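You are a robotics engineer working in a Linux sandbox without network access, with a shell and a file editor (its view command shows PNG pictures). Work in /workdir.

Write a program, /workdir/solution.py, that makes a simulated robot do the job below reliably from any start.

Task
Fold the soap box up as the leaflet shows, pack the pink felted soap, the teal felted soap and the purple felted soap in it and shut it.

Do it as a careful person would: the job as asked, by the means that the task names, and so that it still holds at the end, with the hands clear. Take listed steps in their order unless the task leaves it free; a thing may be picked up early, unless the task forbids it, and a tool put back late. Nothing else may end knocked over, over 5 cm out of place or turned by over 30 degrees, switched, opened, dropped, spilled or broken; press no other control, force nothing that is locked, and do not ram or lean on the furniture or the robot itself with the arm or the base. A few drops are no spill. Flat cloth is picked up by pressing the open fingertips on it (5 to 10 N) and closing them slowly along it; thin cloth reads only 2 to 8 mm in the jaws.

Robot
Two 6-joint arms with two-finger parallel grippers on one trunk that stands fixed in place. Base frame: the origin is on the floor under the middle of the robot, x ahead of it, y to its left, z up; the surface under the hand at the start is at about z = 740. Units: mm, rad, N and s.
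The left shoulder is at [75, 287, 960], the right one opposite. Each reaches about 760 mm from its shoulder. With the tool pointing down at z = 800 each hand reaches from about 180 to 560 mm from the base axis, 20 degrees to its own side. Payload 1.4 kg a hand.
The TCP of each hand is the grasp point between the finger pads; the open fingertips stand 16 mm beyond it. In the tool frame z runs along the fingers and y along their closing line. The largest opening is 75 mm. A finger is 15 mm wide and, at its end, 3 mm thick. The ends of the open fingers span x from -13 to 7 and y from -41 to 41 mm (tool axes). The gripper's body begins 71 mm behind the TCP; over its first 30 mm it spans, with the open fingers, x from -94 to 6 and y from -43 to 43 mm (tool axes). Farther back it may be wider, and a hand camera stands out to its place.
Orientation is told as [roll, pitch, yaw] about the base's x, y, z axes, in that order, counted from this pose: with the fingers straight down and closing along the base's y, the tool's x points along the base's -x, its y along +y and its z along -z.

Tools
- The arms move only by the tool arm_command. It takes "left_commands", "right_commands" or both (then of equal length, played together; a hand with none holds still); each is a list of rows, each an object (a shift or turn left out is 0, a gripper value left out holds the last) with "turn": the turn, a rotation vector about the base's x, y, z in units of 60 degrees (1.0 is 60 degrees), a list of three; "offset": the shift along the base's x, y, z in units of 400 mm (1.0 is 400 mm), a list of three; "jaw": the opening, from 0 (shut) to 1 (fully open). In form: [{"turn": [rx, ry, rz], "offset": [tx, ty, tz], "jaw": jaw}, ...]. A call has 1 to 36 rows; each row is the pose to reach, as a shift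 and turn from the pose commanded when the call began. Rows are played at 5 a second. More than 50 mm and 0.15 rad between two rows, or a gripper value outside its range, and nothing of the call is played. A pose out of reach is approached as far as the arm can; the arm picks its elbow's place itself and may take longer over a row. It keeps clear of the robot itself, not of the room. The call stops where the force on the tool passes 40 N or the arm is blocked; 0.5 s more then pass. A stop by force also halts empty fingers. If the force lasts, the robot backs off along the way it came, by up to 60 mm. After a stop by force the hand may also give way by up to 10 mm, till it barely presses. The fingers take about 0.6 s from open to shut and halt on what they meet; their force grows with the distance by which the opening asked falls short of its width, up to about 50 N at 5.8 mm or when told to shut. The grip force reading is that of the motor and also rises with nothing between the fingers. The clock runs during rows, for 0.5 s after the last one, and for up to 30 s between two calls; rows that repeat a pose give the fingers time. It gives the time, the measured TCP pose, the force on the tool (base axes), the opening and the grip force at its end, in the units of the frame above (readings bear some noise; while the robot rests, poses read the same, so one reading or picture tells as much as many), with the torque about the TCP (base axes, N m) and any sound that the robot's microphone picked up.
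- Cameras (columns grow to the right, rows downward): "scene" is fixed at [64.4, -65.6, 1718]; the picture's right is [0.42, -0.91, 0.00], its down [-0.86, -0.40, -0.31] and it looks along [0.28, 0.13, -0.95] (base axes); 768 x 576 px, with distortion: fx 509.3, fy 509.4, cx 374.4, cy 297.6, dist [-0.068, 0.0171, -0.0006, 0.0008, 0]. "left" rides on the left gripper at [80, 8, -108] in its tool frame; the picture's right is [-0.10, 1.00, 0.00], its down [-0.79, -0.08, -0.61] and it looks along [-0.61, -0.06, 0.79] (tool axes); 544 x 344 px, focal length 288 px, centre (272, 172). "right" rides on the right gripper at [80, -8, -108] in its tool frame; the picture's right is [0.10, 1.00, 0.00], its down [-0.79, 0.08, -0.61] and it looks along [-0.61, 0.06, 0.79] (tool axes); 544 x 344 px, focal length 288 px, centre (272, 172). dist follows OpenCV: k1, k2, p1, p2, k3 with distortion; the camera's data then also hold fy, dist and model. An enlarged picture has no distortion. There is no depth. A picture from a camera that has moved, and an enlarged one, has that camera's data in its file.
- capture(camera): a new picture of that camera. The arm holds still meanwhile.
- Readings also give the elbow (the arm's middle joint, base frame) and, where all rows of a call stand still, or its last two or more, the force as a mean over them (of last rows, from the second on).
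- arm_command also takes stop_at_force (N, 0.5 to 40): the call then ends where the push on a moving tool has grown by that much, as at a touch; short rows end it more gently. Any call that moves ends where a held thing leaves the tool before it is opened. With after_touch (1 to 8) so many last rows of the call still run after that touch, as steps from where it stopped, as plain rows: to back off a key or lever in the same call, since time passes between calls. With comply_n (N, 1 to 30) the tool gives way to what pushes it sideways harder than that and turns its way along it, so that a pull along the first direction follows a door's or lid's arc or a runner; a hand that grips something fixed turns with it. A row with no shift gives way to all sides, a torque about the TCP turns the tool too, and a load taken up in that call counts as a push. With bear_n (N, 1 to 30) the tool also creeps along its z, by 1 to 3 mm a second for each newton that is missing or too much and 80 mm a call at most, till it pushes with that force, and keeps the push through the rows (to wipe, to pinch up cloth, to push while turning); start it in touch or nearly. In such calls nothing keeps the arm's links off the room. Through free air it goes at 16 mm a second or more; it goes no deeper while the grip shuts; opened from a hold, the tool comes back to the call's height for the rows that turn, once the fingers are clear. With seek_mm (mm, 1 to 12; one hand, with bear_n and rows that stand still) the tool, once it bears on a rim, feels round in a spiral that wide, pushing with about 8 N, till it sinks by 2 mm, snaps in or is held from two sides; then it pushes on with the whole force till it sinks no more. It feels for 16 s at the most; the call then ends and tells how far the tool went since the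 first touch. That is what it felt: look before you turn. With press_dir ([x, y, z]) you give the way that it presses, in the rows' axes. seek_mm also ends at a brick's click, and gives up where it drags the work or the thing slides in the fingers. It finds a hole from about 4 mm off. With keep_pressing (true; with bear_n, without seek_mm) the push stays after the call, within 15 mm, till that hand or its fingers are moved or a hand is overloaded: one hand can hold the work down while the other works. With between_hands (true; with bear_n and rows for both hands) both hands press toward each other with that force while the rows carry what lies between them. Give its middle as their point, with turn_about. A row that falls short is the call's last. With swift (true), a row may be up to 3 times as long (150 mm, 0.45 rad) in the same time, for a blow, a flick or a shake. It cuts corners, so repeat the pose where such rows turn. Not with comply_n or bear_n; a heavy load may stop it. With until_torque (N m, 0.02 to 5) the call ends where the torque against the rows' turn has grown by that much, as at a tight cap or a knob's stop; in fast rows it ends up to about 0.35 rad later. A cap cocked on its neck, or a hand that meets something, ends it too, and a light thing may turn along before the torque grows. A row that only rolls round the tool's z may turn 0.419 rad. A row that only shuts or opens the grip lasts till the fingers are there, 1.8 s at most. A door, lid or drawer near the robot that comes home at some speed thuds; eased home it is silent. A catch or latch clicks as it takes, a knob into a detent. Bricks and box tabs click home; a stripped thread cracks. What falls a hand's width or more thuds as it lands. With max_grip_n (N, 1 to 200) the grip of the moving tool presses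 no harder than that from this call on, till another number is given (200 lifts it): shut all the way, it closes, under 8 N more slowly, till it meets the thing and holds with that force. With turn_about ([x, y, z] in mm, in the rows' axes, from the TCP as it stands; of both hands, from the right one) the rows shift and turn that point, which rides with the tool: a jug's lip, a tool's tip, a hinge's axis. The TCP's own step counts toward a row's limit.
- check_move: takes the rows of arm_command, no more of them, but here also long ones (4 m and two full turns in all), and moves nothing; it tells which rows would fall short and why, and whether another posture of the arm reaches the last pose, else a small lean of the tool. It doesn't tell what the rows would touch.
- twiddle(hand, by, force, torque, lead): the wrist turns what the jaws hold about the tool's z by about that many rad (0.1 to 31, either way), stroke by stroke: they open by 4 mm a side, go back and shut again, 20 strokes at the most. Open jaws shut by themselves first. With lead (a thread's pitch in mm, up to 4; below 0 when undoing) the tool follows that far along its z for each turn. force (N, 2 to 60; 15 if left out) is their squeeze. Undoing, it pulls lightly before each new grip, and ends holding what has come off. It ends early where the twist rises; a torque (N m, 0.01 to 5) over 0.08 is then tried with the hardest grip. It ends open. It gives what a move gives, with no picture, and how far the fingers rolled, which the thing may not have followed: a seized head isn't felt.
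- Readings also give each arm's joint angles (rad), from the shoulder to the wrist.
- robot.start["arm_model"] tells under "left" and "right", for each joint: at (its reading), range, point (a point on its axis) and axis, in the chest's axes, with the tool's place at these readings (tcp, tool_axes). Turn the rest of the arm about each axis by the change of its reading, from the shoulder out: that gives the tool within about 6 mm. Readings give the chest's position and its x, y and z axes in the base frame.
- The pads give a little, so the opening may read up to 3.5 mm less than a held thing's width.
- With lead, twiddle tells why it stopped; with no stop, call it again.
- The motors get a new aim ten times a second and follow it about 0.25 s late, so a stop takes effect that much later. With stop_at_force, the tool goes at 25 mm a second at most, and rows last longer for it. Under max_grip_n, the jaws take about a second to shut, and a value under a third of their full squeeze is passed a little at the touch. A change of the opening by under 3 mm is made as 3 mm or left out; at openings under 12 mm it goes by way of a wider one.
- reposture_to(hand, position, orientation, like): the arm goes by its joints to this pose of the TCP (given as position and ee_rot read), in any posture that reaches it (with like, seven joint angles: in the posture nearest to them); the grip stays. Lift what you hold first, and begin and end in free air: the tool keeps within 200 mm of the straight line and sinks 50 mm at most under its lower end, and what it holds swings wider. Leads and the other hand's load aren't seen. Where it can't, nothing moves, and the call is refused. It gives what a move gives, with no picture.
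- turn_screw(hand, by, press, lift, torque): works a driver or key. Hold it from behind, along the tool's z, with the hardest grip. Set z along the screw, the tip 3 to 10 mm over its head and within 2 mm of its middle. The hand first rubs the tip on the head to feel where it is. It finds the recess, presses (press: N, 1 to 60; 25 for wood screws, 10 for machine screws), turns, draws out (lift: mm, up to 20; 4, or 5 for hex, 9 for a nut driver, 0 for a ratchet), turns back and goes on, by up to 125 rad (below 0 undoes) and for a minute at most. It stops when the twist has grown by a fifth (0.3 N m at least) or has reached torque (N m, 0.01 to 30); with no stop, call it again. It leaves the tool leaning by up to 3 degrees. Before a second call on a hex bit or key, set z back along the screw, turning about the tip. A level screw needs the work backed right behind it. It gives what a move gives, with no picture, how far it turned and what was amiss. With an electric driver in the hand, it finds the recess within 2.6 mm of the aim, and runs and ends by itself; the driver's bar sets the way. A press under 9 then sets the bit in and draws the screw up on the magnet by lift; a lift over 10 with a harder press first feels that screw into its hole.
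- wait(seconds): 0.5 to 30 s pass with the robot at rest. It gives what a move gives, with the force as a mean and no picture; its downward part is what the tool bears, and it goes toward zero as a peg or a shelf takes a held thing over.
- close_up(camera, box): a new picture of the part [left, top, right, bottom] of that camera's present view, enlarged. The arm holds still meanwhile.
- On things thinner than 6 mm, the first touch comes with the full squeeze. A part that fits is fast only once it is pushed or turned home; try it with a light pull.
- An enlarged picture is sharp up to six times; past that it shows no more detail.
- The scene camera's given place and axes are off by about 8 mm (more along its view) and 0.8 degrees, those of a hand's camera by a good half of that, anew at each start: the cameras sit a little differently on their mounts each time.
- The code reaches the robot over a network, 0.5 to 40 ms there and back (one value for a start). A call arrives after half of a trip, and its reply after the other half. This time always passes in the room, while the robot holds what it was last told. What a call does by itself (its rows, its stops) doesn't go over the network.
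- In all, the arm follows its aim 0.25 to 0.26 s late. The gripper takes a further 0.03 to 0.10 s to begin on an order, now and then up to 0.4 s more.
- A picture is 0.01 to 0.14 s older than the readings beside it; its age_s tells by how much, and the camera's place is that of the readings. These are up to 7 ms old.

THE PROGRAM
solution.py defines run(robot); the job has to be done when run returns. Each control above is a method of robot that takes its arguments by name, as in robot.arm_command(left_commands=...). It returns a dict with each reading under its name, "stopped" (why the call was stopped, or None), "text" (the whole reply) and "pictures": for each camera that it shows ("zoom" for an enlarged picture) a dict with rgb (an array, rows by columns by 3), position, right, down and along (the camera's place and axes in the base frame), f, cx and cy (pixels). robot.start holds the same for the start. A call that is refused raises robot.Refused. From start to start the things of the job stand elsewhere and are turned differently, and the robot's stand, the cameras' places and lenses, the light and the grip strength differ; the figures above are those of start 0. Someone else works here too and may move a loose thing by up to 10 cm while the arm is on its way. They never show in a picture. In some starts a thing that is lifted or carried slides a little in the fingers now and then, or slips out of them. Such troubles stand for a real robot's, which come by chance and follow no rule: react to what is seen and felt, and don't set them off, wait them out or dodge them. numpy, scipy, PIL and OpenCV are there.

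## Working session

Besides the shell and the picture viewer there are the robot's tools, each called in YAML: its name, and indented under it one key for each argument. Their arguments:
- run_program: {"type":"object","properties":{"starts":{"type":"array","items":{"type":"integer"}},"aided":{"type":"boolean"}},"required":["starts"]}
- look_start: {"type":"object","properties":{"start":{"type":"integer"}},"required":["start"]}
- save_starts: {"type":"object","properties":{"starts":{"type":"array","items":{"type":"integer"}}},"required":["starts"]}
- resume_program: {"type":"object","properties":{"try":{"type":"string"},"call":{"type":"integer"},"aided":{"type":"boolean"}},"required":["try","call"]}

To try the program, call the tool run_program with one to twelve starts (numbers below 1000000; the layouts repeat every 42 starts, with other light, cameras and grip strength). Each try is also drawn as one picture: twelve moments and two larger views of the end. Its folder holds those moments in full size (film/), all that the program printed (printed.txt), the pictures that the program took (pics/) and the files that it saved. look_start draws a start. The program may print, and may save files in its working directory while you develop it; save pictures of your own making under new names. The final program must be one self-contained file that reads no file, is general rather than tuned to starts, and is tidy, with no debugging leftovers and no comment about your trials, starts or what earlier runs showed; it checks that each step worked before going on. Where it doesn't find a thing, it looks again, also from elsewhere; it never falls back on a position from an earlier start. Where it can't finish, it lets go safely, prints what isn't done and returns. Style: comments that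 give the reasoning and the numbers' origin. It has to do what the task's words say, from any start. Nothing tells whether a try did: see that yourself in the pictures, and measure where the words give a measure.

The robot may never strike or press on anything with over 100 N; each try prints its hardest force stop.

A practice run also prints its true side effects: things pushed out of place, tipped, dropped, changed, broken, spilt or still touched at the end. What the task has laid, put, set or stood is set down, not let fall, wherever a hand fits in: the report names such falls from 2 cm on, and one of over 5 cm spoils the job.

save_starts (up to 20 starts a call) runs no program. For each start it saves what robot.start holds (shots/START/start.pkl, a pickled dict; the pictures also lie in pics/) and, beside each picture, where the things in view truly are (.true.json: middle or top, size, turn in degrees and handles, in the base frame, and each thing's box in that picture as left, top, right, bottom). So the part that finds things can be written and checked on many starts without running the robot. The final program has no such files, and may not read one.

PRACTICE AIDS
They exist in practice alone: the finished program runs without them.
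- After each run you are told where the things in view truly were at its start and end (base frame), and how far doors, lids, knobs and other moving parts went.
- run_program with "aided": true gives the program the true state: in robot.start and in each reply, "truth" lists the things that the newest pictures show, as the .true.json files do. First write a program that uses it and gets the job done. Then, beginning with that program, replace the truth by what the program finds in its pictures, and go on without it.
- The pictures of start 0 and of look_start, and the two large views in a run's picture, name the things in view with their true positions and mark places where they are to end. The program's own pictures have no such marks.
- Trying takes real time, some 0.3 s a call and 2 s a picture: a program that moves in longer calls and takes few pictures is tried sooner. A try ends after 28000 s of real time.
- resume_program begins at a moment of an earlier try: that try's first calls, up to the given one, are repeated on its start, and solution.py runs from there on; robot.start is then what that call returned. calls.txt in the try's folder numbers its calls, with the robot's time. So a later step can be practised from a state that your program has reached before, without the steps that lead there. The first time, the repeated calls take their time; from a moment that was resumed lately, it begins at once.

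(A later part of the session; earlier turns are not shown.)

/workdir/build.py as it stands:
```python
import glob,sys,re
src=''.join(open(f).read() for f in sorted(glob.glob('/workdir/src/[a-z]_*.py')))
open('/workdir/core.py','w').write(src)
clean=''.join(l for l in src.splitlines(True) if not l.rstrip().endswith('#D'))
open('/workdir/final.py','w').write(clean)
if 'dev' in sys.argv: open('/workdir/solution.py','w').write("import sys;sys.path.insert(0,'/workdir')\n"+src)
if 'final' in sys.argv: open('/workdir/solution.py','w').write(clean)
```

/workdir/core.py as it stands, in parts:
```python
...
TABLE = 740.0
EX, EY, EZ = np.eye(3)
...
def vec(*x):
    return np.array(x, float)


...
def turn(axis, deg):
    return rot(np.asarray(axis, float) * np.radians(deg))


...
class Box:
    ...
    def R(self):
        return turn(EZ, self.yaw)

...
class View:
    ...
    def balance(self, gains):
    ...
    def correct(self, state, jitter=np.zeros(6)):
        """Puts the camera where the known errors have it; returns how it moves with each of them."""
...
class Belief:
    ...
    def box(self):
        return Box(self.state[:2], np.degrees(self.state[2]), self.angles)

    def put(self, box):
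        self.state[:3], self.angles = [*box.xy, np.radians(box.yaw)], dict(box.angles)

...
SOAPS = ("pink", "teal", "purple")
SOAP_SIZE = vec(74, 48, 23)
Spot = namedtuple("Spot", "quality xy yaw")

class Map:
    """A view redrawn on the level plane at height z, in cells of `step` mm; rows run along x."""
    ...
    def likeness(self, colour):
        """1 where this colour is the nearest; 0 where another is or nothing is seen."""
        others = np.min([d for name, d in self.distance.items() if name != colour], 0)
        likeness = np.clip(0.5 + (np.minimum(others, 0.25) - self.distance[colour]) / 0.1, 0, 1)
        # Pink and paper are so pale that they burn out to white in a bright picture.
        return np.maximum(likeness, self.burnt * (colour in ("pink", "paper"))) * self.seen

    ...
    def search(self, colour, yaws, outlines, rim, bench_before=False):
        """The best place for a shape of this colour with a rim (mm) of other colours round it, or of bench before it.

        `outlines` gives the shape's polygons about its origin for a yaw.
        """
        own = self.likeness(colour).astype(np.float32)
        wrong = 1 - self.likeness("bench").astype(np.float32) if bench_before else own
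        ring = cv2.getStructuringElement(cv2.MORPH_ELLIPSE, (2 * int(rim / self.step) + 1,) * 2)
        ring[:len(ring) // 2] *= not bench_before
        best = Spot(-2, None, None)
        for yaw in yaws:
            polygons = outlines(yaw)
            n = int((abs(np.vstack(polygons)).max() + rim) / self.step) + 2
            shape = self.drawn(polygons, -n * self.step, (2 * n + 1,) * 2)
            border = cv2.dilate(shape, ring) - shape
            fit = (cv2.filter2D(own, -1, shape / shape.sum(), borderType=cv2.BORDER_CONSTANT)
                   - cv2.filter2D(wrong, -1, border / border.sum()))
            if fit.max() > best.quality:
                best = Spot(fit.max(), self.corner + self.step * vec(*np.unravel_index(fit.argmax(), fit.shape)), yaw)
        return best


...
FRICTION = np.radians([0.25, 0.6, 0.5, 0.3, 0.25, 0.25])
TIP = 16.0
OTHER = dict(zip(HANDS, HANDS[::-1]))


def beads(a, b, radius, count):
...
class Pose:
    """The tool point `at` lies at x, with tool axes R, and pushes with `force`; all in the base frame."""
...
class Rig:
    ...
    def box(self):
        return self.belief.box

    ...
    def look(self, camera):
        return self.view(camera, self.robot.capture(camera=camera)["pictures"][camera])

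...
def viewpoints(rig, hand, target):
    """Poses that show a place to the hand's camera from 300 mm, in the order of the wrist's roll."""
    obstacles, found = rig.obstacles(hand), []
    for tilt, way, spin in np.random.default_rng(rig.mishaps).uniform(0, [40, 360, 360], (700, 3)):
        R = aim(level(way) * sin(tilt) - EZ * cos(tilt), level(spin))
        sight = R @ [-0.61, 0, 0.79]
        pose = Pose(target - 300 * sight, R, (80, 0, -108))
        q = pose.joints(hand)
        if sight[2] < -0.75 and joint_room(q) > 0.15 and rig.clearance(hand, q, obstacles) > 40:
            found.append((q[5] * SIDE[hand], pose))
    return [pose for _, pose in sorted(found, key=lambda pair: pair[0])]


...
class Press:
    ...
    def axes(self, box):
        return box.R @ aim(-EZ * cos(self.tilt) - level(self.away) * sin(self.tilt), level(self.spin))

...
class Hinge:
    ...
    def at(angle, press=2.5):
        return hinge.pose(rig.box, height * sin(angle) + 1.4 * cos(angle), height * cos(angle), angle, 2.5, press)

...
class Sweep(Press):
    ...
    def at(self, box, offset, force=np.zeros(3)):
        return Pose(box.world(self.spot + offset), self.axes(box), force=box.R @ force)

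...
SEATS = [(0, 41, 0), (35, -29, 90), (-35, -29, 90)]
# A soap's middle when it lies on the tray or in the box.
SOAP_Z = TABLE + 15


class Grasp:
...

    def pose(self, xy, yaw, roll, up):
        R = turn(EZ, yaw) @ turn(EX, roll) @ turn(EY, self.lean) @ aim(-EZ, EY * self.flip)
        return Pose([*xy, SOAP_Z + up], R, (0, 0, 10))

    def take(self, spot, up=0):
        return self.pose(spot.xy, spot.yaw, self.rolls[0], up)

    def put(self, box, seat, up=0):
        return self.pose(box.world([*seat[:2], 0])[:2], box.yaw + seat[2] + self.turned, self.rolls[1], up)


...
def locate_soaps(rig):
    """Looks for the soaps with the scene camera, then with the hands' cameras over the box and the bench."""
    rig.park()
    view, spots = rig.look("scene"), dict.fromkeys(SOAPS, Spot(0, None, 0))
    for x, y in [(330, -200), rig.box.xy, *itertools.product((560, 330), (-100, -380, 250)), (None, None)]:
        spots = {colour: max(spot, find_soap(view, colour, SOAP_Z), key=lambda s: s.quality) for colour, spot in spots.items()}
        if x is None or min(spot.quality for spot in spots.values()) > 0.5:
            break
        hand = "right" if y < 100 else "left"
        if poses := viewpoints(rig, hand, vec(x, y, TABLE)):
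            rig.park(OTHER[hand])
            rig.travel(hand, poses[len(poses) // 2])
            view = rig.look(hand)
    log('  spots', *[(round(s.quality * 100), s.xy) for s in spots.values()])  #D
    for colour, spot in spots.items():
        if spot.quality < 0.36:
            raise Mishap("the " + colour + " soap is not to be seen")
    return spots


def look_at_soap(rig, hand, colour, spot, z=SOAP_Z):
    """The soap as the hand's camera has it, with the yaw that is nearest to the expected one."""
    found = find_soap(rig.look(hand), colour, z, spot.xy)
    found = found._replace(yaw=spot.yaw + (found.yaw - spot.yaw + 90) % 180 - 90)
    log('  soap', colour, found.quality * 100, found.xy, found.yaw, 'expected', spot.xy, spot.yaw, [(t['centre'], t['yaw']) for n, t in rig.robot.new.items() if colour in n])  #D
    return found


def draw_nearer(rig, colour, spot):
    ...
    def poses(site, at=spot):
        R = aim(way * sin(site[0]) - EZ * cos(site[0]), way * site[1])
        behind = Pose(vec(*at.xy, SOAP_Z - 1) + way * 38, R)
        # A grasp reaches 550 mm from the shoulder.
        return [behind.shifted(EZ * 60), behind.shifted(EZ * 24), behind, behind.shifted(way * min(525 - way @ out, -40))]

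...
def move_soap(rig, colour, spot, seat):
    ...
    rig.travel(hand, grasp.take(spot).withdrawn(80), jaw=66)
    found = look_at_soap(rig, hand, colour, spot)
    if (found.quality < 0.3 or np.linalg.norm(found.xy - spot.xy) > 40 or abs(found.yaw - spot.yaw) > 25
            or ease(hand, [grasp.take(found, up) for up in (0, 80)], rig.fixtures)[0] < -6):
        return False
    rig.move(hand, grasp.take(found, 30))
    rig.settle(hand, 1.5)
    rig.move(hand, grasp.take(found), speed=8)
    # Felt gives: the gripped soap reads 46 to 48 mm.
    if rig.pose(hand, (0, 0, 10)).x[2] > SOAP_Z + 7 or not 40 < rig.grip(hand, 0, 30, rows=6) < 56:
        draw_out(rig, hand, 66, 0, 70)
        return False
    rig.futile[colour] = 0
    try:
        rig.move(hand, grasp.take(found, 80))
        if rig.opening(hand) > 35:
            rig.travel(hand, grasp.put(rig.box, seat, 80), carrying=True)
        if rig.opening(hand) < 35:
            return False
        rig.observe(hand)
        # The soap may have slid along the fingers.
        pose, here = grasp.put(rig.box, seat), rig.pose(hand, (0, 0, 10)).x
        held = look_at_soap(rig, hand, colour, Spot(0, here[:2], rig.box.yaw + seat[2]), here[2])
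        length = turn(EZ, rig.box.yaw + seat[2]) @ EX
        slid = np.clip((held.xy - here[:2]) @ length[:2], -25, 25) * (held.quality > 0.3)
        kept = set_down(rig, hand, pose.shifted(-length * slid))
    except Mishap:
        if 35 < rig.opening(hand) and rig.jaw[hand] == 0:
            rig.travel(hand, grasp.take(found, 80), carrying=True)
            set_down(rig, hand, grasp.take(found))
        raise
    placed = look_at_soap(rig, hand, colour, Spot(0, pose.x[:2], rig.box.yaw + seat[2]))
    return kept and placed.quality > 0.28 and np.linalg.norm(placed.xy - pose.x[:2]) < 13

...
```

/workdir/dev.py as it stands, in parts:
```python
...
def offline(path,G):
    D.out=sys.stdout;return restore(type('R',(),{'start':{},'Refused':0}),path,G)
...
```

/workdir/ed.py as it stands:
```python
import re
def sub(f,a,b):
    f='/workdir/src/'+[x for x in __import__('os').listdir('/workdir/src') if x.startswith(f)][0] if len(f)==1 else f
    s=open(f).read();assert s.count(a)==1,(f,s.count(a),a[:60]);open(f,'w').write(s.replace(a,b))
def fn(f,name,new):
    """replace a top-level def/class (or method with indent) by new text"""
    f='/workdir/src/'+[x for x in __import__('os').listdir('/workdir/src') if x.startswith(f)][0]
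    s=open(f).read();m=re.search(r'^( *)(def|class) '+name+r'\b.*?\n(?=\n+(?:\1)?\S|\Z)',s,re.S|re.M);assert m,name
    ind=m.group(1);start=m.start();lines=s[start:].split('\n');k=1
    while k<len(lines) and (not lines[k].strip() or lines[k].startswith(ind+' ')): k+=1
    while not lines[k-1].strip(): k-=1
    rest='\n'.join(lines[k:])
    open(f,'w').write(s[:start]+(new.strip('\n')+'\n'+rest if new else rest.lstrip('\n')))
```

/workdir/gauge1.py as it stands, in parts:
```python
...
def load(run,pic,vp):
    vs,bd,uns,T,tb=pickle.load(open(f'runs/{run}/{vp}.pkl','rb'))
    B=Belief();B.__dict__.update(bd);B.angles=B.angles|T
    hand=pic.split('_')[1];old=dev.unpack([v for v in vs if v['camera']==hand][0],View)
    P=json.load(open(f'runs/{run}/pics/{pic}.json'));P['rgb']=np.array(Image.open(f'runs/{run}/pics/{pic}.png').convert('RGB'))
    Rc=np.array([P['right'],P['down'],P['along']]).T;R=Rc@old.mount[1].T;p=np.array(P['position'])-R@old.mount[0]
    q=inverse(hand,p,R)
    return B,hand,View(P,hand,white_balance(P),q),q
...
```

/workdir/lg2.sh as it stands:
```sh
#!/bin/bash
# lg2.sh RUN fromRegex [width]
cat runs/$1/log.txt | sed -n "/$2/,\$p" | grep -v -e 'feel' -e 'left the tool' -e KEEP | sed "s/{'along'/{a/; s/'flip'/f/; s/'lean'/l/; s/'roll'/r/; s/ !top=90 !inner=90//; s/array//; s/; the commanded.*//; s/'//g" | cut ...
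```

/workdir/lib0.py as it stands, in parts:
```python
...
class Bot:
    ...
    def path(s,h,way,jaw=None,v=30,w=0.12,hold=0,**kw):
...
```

```bash
cd /workdir && sed -n 110,141p src/c_find.py; ./lg2.sh 101_start6 'STEP 6' 160 | head -40; ./lg2.sh 101_start24 'STEP 11' 200 | grep -v seen | head -50
```

```text
def find_leaflet(view):
    """Finds the middle of the leaflet's foot: a strip of paper 420 mm long with bench before it."""
    return Map(view, (680, 140), (240, 500), 4).search(
        "paper", range(-16, 17, 2), lambda yaw: [rectangle((0, -210), (16, 210), yaw)], 24, bench_before=True)


def leaflet_spheres(spot):
    """The leaflet is 297 mm high and its top leans back by 65 mm. A shelf runs along 100 mm behind its foot."""
    x = vec(*itertools.product(np.linspace(0, 1, 15), np.linspace(-215, 215, 21)))
    x = np.c_[65 * x[:, 0], x[:, 1], 297 * x[:, 0]] @ turn(EZ, spot.yaw).T + [*spot.xy, TABLE]
    shelf = vec(*itertools.product(spot.xy[0] + vec(112, 160), spot.xy[1] + np.arange(-260, 700, 24), [TABLE + 295], [16]))
    return np.vstack([np.c_[x, np.full(len(x), 8)], shelf])


def find_soap(view, colour, z, near=None):
    """Searches for a soap whose middle is at height z: on all the bench, or within 120 mm of `near`."""
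    ring = np.array([(x * a, y * b) for x, y in ((37, 12), (34, 20), (26, 24)) for a in (-1, 1) for b in (-1, 1)])
    # It is rounded like a pebble: widest at half height.
    pebble = np.vstack([np.c_[ring * k, np.full(len(ring), h)] for k, h in ((1, -3), (1, 3), (0.85, 10))])

    def search(area, at, yaws):
        def outlines(yaw):
            points = area.shadow(pebble @ turn(EZ, yaw).T + [*at, z]) - at
            return [cv2.convexHull(points.astype(np.float32))[:, 0]]

        return area.search(colour, yaws, outlines, 8)

    area = Map(view, (480, -80), (380, 560), 4, z) if near is None else Map(view, near, (160, 160), 4, z)
    rough = search(area, area.corner + vec(*area.seen.shape) * 2, range(0, 180, 15))
    return search(Map(view, rough.xy, (60, 60), 1, z), rough.xy, rough.yaw + np.arange(-20, 21, 2.5))
STEP 6 the front wall
plan the top 3.8 left {a: -15, f: -1, l: 0, r: 35}
368   seen 386 186 -12   0.93 | (387 185 -12) 
R top l -1 0 8 8N,6,8 10N,6,7 8N,5,6 41N,-2,-52
397   seen 398 194 -14 top=2  0.95 | (401 193 -14) 
plan the top 3.8 left {a: -15, f: -1, l: 0, r: 35}
R top l -1 0 7 11N,5,5 8N,5,4 8N,2,1 42N,0,-51
423   seen 414 206 -16 top=1  0.96 | (416 206 -17) 
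425   seen 415 206 -16   0.99 | (416 206 -17) 
room 71 3.8 20 (([385., 185.]), -8.0)
plan moving the box 66.0 left {a: 0, f: 1, l: 0, r: 35}
429   seen 413 207 -16   0.86 | (416 206 -17) 
443   seen 391 182 -8 near=84  0.99 | (391 182 -8) 
plan the top 3.8 left {a: -15, f: -1, l: 0, r: 35}
446   seen 391 182 -8   0.98 | (391 182 -8) 
R top l -1 0 8 8N,7,7 7N,7,7 9N,5,2 6N,4,-51
472   seen 400 186 -9 top=1  0.96 | (401 185 -9) 
plan the top 1.2 right {a: -15, f: 1, l: 0, r: 20}
476   seen 399 187 -9   0.98 | (401 185 -9) 
R top r 1 0 11 14N,11,10 11N,10,10 8N,10,9 8N,10,9 7N,10,9
503   seen 400 189 -9 top=2  0.98 | (401 186 -9) top=3
MISHAP 503 the top panel does not come off the table
508   seen 401 188 -9   0.99 | (401 186 -9) 
plan the top 3.8 left {a: -15, f: -1, l: 0, r: 35}
511   seen 400 189 -9   0.97 | (401 186 -9) 
R top l -1 0 7 9N,6,7 7N,6,6 9N,3,2 13N,0,-4 7N,1,-10
541   seen 418 197 -13 top=9 !inner=0 0.95 | (419 194 -13) inner=7
plan the top 3.8 left {a: -15, f: -1, l: 0, r: 35}
R top l -1 0 8 10N,7,6 7N,7,5 7N,4,2 7N,-0,-6 8N,-1,-9
569   seen 424 201 -13 top=17 !inner=0 0.95 | (425 198 -13) top=4 inner=18
571   seen 424 201 -13  !top=17 !inner=0 0.98 | (425 198 -13) 
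room 71 3.8 20 (([385., 185.]), -4.0)
plan moving the box 45.1 left {a: 0, f: 1, l: 0, r: 35}
575   seen 423 202 -13  !top=17 !inner=0 0.92 | (425 198 -13) 
588   seen 389 184 -4 near=84 !top=17 !inner=0 0.98 | (389 181 -5) 
plan the top 3.8 left {a: -15, f: -1, l: 0, r: 35}
591   seen 389 184 -4  !top=17 !inner=0 0.97 | (389 181 -5) 
R top l -1 0 8 8N,3,2 8N,0,-3 8N,-3,-6 9N,-4,-8 7N,-5,-10
618   seen 389 185 -4 top=29 !inner=0 0.97 | (391 182 -4) inner=28
plan the front wall 12.6 right {a: 0, f: -1, l: 32, r: 35} {tilt: 30, away: 90, spin: 60} {tilt: 25, away: 60, spin: 400, across: 1, slope: 0}
STEP 11 packing the soaps
room 1 9.7 20 (([385., 125.]), -4.0)
plan moving the box 35.8 left {a: 0, f: -1, l: 0, r: 35}
  spots (80, ([291., -89.])) (68, array([ 262., -165.])) (78, array([ 232., -244.]))
plan the purple soap -0.6 right {f: -1, l: -15, rolls: (0, 0), turned: 0}
  soap purple 77.1 [ 230. -245.] 160.0 expected [ 232. -244.] 162.5 [([235.0, -244.0, 755.0], 159.0)]
  soap purple 74.1 [ 418.2 -153. ] 87.5 expected [ 419.2 -149. ] 85.9 [([420.0, -155.0, 836.0], 86.0)]
  soap purple 76.8 [ 420.1 -147.8] 87.5 expected [ 420.1 -147.8] 85.9 [([423.0, -148.0, 751.0], 86.0)]
  spots (75, ([295., -83.])) (58, array([ 260., -168.])) (79, array([ 419., -145.]))
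plan the purple soap 13.6 right {f: 1, l: -26, rolls: (0, 8), turned: 0}
  soap purple 75.9 [ 422. -157.] 82.5 expected [ 419. -145.] 85.0 [([423.0, -148.0, 751.0], 86.0)]
  soap purple 49.2 [375.5 160.4] 0.0 expected [385.5 158.4] -4.2 [([394.0, 156.0, 827.0], 0.0)]
  soap purple 71.4 [405.5 157.9] 5.0 expected [389.5 162.9] -4.2 [([405.0, 157.0, 754.0], 3.0)]
  spots (75, ([295., -83.])) (61, array([ 264., -167.])) (73, array([405., 157.]))
plan the purple soap 11.8 left {f: 1, l: 0, rolls: (0, 0), turned: 0}
  soap purple 76.7 [405. 156.] 0.0 expected [405. 157.] 0.0 [([405.0, 157.0, 754.0], 3.0)]
  spots (75, ([295., -83.])) (63, array([ 261., -167.])) (74, array([405., 157.]))
plan the purple soap 26.4 left {f: 1, l: -10, rolls: (0, 0), turned: 0}
  soap purple 76.1 [404. 158.] 0.0 expected [405. 157.] 0.0 [([405.0, 157.0, 754.0], 3.0)]
  spots (75, ([295., -83.])) (62, array([ 261., -167.])) (73, array([405., 157.]))
plan the purple soap 23.4 left {f: 1, l: -10, rolls: (0, 0), turned: 0}
  soap purple 76.1 [405. 158.] 0.0 expected [405. 157.] 0.0 [([405.0, 157.0, 754.0], 3.0)]
  spots (75, ([295., -83.])) (62, array([ 261., -167.])) (74, array([405., 157.]))
plan the purple soap 21.7 left {f: 1, l: -10, rolls: (0, 0), turned: 0}
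  soap purple 76.3 [404. 158.] 0.0 expected [405. 157.] 0.0 [([405.0, 157.0, 754.0], 3.0)]
  spots (75, ([295., -83.])) (62, array([ 263., -167.])) (74, array([405., 157.]))
plan the purple soap 11.8 left {f: 1, l: 0, rolls: (0, 0), turned: 0}
  soap purple 77.2 [405. 157.] 2.5 expected [405. 157.] 0.0 [([405.0, 157.0, 754.0], 3.0)]
  spots (75, ([295., -83.])) (61, array([ 264., -167.])) (74, array([405., 157.]))
plan the purple soap 26.4 left {f: 1, l: -10, rolls: (0, 0), turned: 0}
  soap purple 76.6 [404. 157.] 0.0 expected [405. 157.] 0.0 [([405.0, 157.0, 754.0], 3.0)]
  spots (75, ([295., -83.])) (62, array([ 263., -167.])) (74, array([405., 157.]))
plan the purple soap 23.4 left {f: 1, l: -10, rolls: (0, 0), turned: 0}
  soap purple 76.6 [405. 157.] 0.0 expected [405. 157.] 0.0 [([405.0, 157.0, 754.0], 3.0)]
  spots (75, ([295., -83.])) (61, array([ 264., -167.])) (74, array([405., 157.]))
plan the purple soap 21.7 left {f: 1, l: -10, rolls: (0, 0), turned: 0}
  soap purple 76.0 [404. 157.] 0.0 expected [405. 157.] 0.0 [([405.0, 157.0, 754.0], 3.0)]
  soap purple 72.0 [389.2 161.5] -2.5 expected [389.2 162.5] -4.4 [([389.0, 163.0, 835.0], -2.0)]
  soap purple 76.3 [390.9 154.8] -5.0 expected [387.9 157.8] -4.4 [([389.0, 157.0, 754.0], -2.0)]
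  spots (75, ([295., -83.])) (62, array([ 261., -167.])) (73, array([388., 158.]))
plan the teal soap 7.4 right {f: -1, l: -10, rolls: (0, 0), turned: 0}
  soap teal 72.6 [ 262. -166.] 162.5 expected [ 261. -167.] 160.0 [([265.0, -165.0, 755.0], 159.0)]
  soap teal 71.6 [ 418.2 -152.7] 85.0 expected [ 419.2 -148.7] 86.0 [([418.0, -152.0, 836.0], 84.0)]
  soap teal 72.8 [ 423.2 -147.3] 87.5 expected [ 426.2 -147.3] 86.0 [([424.0, -148.0, 751.0], 84.0)]
  spots (75, ([295., -83.])) (73, array([ 420., -145.])) (73, array([388., 158.]))
plan the teal soap 19.4 right {f: 1, l: -20, rolls: (0, 0), turned: 0}
  soap teal 70.8 [ 424. -155.] 82.5 expected [ 420. -145.] 82.5 [([424.0, -148.0, 751.0], 84.0)]
  soap teal 58.7 [417.2  77.3] 85.0 expected [419.2  83.3] 85.9 [([417.0, 91.0, 830.0], 88.0)]
MISHAP 1284 a hand does not get to its place
  spots (75, ([295., -83.])) (73, array([ 418., -144.])) (73, array([391., 163.]))
```

```bash
cd /workdir && grep -E "move_soap|draw_out" runs/101_start24/trace.txt | awk '$1>1085 && $1<1135' | cut -c1-170 | head -14; grep -h "slip\|left the tool" runs/10[01]_*/log.txt | cut -c1-150 | sort | uniq -c | sort -rn | head
```

```text
1086 move_soap  r goal  57.5 -272.3  95.0 off  -1.7  -2.2  -2.2 turn  -0.6   0.6  -0.1 F   0.0   0.0   0.0 push   0.0   0.2   0.6 jaw 0/48.2 26N |3|
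1107 move_soap  l goal  16.0  35.3  45.0 off  -2.0  -1.8   0.3 turn  -0.2   0.0   0.0 F   0.0   0.0   0.0 push   0.3   0.4  -0.1 jaw 66/66.4 0N |1|
1112 move_soap  l goal  16.0  35.3  15.0 off  -2.2   1.1  12.9 turn   0.6   0.2  -0.2 F   0.0   0.0   0.0 push   0.5  -0.5  -6.0 jaw 66/66.2 0N |7|
1113 draw_out   l goal  16.0  35.3  15.0 off  -2.1   1.5  12.8 turn   0.7   0.1  -0.2 F   0.0   0.0   0.0 push   0.5  -0.6  -6.0 jaw 66/66.2 0N |7|
1114 draw_out   l goal  13.8  36.9  91.8 off   0.7   1.2  -0.9 turn   0.3  -0.2  -0.2 F   0.0   0.0   0.0 push  -0.1  -0.2   0.4 jaw 66/66.4 0N |4|
1122 move_soap  l goal  14.8  37.2  45.0 off  -0.8   0.1  -1.4 turn   0.1   0.0   0.2 F   0.0   0.0   0.0 push  -0.0   0.0   0.7 jaw 66/66.4 0N |3|
1126 move_soap  l goal  14.8  37.2  15.0 off  -2.4   1.3   7.4 turn   0.1   0.2  -0.1 F   0.0   0.0   0.0 push   1.1  -0.5  -4.6 jaw 66/66.4 0N |7|
1127 draw_out   l goal  14.8  37.2  15.0 off  -2.4   1.3   7.4 turn   0.1   0.2  -0.1 F   0.0   0.0   0.0 push   1.1  -0.5  -4.6 jaw 66/66.4 0N |7|
1128 draw_out   l goal  13.5  38.6  86.5 off   0.6   0.8  -0.7 turn  -0.0   0.1   0.0 F   0.0   0.0   0.0 push  -0.1  -0.1   0.4 jaw 66/66.4 0N |2|
      3   TEXT 96 ['stopped in row 7 (left hand): the held thing left the tool']
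      2   TEXT 503 ['stopped in row 2 (right hand): the held thing left the tool']
      2   TEXT 501 ['stopped in row 5 (right hand): the held thing left the tool']
      2   TEXT 492 ['stopped in row 3 (right hand): the held thing left the tool']
      2   TEXT 240 ['stopped in row 7 (left hand): the held thing left the tool']
      2   TEXT 120 ['stopped in row 7 (right hand): the held thing left the tool']
      1   TEXT 975 ['stopped in row 7 (left hand): the held thing left the tool']
      1   TEXT 973 ['stopped in row 3 (right hand): the held thing left the tool']
      1   TEXT 97 ['stopped in row 7 (left hand): the held thing left the tool']
      1   TEXT 967 ['stopped in row 7 (left hand): the held thing left the tool']
```

```bash
cd /workdir && python3 - <<'E'
from ed import *
sub('c','Spot = namedtuple("Spot", "quality xy yaw")','''# A soap's middle when it lies on the tray or in the box.
SOAP_Z = TABLE + 15
Spot = namedtuple("Spot", "quality xy yaw z", defaults=[SOAP_Z])''')
sub('c','best = Spot(fit.max(), self.corner + self.step * vec(*np.unravel_index(fit.argmax(), fit.shape)), yaw)',
 'best = Spot(fit.max(), self.corner + self.step * vec(*np.unravel_index(fit.argmax(), fit.shape)), yaw, self.z)')
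sub('c','''def find_soap(view, colour, z, near=None):''','''def spot_soap(view, colour):
    """A soap with green all round it lies on the bench itself, 3.5 mm lower than on the tray."""
    spot = find_soap(view, colour, SOAP_Z)
    green = Map(view, spot.xy, (44, 44), 4).likeness("bench").mean()
    return spot._replace(z=SOAP_Z - np.interp(green, [0.15, 0.4], [0, 3.5]))


def find_soap(view, colour, z, near=None):''')
sub('g','''# A soap's middle when it lies on the tray or in the box.
SOAP_Z = TABLE + 15
''','')
sub('g','''    def pose(self, xy, yaw, roll, up):''','''    def pose(self, xy, yaw, roll, z):''')
sub('g','Pose([*xy, SOAP_Z + up], R, (0, 0, 10))','Pose([*xy, z], R, (0, 0, 10))')
sub('g','self.pose(spot.xy, spot.yaw, self.rolls[0], up)','self.pose(spot.xy, spot.yaw, self.rolls[0], spot.z + up)')
sub('g','self.turned, self.rolls[1], up)','self.turned, self.rolls[1], SOAP_Z + up)')
sub('g','max(spot, find_soap(view, colour, SOAP_Z), key=lambda s: s.quality)','max(spot, spot_soap(view, colour), key=lambda s: s.quality)')
sub('g',"(round(s.quality * 100), s.xy) for s","(round(s.quality * 100), s.xy, round(s.z)) for s")
sub('g','def look_at_soap(rig, hand, colour, spot, z=SOAP_Z):','def look_at_soap(rig, hand, colour, spot):')
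sub('g','find_soap(rig.look(hand), colour, z, spot.xy)','find_soap(rig.look(hand), colour, spot.z, spot.xy)')
sub('g','behind = Pose(vec(*at.xy, SOAP_Z - 1) + way * 38, R)','behind = Pose(vec(*at.xy, at.z - 1) + way * 38, R)')
sub('g','''    # Felt gives: the gripped soap reads 46 to 48 mm.
    if rig.pose(hand, (0, 0, 10)).x[2] > SOAP_Z + 7 or not''','''    # A finger that has landed on the soap stays up to 17 mm high. Felt gives: the gripped soap reads 46 to 48 mm.
    high = rig.pose(hand, (0, 0, 10)).x[2] - found.z
    if high > min(4 + 3 * rig.futile[colour], 15) or not''')
sub('g','''        # The soap may have slid along the fingers.
        pose, here = grasp.put(rig.box, seat), rig.pose(hand, (0, 0, 10)).x
        held = look_at_soap(rig, hand, colour, Spot(0, here[:2], rig.box.yaw + seat[2]), here[2])
        length = turn(EZ, rig.box.yaw + seat[2]) @ EX
        slid = np.clip((held.xy - here[:2]) @ length[:2], -25, 25) * (held.quality > 0.3)
''','''        # The soap may have slid in the fingers. The flatter the camera looks, the more a slide down looks like one along.
        pose, here = grasp.put(rig.box, seat), rig.pose(hand, (0, 0, 10)).x
        held = look_at_soap(rig, hand, colour, Spot(0, here[:2], rig.box.yaw + seat[2], here[2]))
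        length = turn(EZ, rig.box.yaw + seat[2]) @ EX
        slid = np.clip((held.xy - here[:2]) @ length[:2], -25, 25) * (held.quality > 0.45) * (pose.R[2] @ SIGHT) ** 2
''')
sub('e','sight = R @ [-0.61, 0, 0.79]','sight = R @ SIGHT')
sub('d','TIP = 16.0\n','TIP = 16.0\n# The way a hand\'s camera looks, in tool axes.\nSIGHT = vec(-0.61, 0, 0.79)\n')
E
python3 build.py dev && cat > t.py <<'E'
import pickle,glob,sys,numpy as np,core,dev,re,cv2,json,os
from core import *
for run in ['101_start24','101_start17','101_start8','101_start0']:
    rig=dev.offline(run+'/s10',vars(core))
    calls=[l.split() for l in open(f'runs/{run}/calls.txt')]
    files=sorted(glob.glob(f'runs/{run}/pics/*_scene.png'),key=lambda f:int(os.path.basename(f).split('_')[0]))
    for f in files[-8::2]:
        import PIL.Image
        j=json.load(open(f[:-4]+'.json')) if os.path.exists(f[:-4]+'.json') else None
        v=rig.scene;v.raw=np.array(PIL.Image.open(f).convert('RGB'),np.float32);v.balance(rig.gains['scene']);v.correct(rig.belief.state);v.covered[:]=0
        print(run,[(c,round(s.quality,2),s.xy,round(s.z,1),round(Map(v, s.xy, (44, 44), 4).likeness("bench").mean(),2)) for c in SOAPS for s in [spot_soap(v,c)]])
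E
python3 t.py
```

```text
101_start24 [('pink', np.float32(0.75), array([295., -83.]), np.float64(755.0), np.float64(0.01)), ('teal', np.float32(0.31), array([ 266., -159.]), np.float64(755.0), np.float64(0.06)), ('purple', np.float32(0.74), array([405., 157.]), np.float64(755.0), np.float64(0.0))]
101_start24 [('pink', np.float32(0.75), array([295., -83.]), np.float64(755.0), np.float64(0.01)), ('teal', np.float32(0.32), array([ 267., -159.]), np.float64(755.0), np.float64(0.06)), ('purple', np.float32(0.73), array([388., 158.]), np.float64(755.0), np.float64(0.0))]
101_start24 [('pink', np.float32(0.75), array([295., -83.]), np.float64(755.0), np.float64(0.01)), ('teal', np.float32(0.73), array([ 417., -144.]), np.float64(751.5), np.float64(0.57)), ('purple', np.float32(0.73), array([390., 163.]), np.float64(755.0), np.float64(0.0))]
101_start24 [('pink', np.float32(0.72), array([419.,  94.]), np.float64(755.0), np.float64(0.03)), ('teal', np.float32(0.7), array([350., 101.]), np.float64(755.0), np.float64(0.09)), ('purple', np.float32(0.75), array([390., 162.]), np.float64(755.0), np.float64(0.02))]
101_start17 [('pink', np.float32(0.8), array([ 676., -147.]), np.float64(755.0), np.float64(0.0)), ('teal', np.float32(0.58), array([ 589., -144.]), np.float64(755.0), np.float64(0.1)), ('purple', np.float32(0.67), array([ 505., -137.]), np.float64(755.0), np.float64(0.0))]
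101_start17 [('pink', np.float32(0.8), array([ 675., -147.]), np.float64(755.0), np.float64(0.0)), ('teal', np.float32(0.57), array([ 591., -142.]), np.float64(755.0), np.float64(0.1)), ('purple', np.float32(0.7), array([388., 163.]), np.float64(755.0), np.float64(0.0))]
101_start17 [('pink', np.float32(0.79), array([ 621., -142.]), np.float64(755.0), np.float64(0.0)), ('teal', np.float32(0.65), array([420., 107.]), np.float64(755.0), np.float64(0.12)), ('purple', np.float32(0.73), array([390., 167.]), np.float64(755.0), np.float64(0.02))]
101_start17 [('pink', np.float32(0.73), array([354., 103.]), np.float64(755.0), np.float64(0.0)), ('teal', np.float32(0.65), array([420., 107.]), np.float64(755.0), np.float64(0.12)), ('purple', np.float32(0.74), array([389., 166.]), np.float64(755.0), np.float64(0.02))]
101_start8 [('pink', np.float32(0.81), array([ 685., -259.]), np.float64(755.0), np.float64(0.0)), ('teal', np.float32(0.65), array([ 599., -265.]), np.float64(755.0), np.float64(0.09)), ('purple', np.float32(0.72), array([ 515., -269.]), np.float64(755.0), np.float64(0.0))]
101_start8 [('pink', np.float32(0.81), array([ 685., -259.]), np.float64(755.0), np.float64(0.0)), ('teal', np.float32(0.65), array([ 599., -265.]), np.float64(755.0), np.float64(0.08)), ('purple', np.float32(0.72), array([ 515., -269.]), np.float64(755.0), np.float64(0.0))]
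101_start8 [('pink', np.float32(0.81), array([ 685., -259.]), np.float64(755.0), np.float64(0.0)), ('teal', np.float32(0.65), array([430.,  96.]), np.float64(755.0), np.float64(0.1)), ('purple', np.float32(0.73), array([398., 166.]), np.float64(755.0), np.float64(0.02))]
101_start8 [('pink', np.float32(0.78), array([360., 104.]), np.float64(755.0), np.float64(0.0)), ('teal', np.float32(0.65), array([431.,  96.]), np.float64(755.0), np.float64(0.09)), ('purple', np.float32(0.73), array([398., 165.]), np.float64(755.0), np.float64(0.02))]
101_start0 [('pink', np.float32(0.56), array([ 269., -227.]), np.float64(755.0), np.float64(0.15)), ('teal', np.float32(0.0), array([ 375., -201.]), np.float64(755.0), np.float64(0.02)), ('purple', np.float32(0.52), array([ 466., -179.]), np.float64(755.0), np.float64(0.0))]
101_start0 [('pink', np.float32(0.6), array([ 494., -557.]), np.float64(755.0), np.float64(0.07)), ('teal', np.float32(0.13), array([ 375., -148.]), np.float64(755.0), np.float64(0.05)), ('purple', np.float32(0.26), array([ 462., -216.]), np.float64(754.7), np.float64(0.17))]
101_start0 [('pink', np.float32(0.82), array([394., 169.]), np.float64(755.0), np.float64(0.0)), ('teal', np.float32(0.58), array([ 379., -177.]), np.float64(755.0), np.float64(0.09)), ('purple', np.float32(0.68), array([ 466., -179.]), np.float64(755.0), np.float64(0.0))]
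101_start0 [('pink', np.float32(0.81), array([394., 169.]), np.float64(755.0), np.float64(0.01)), ('teal', np.float32(0.59), array([426.,  88.]), np.float64(755.0), np.float64(0.11)), ('purple', np.float32(0.69), array([359.,  94.]), np.float64(755.0), np.float64(0.0))]
```

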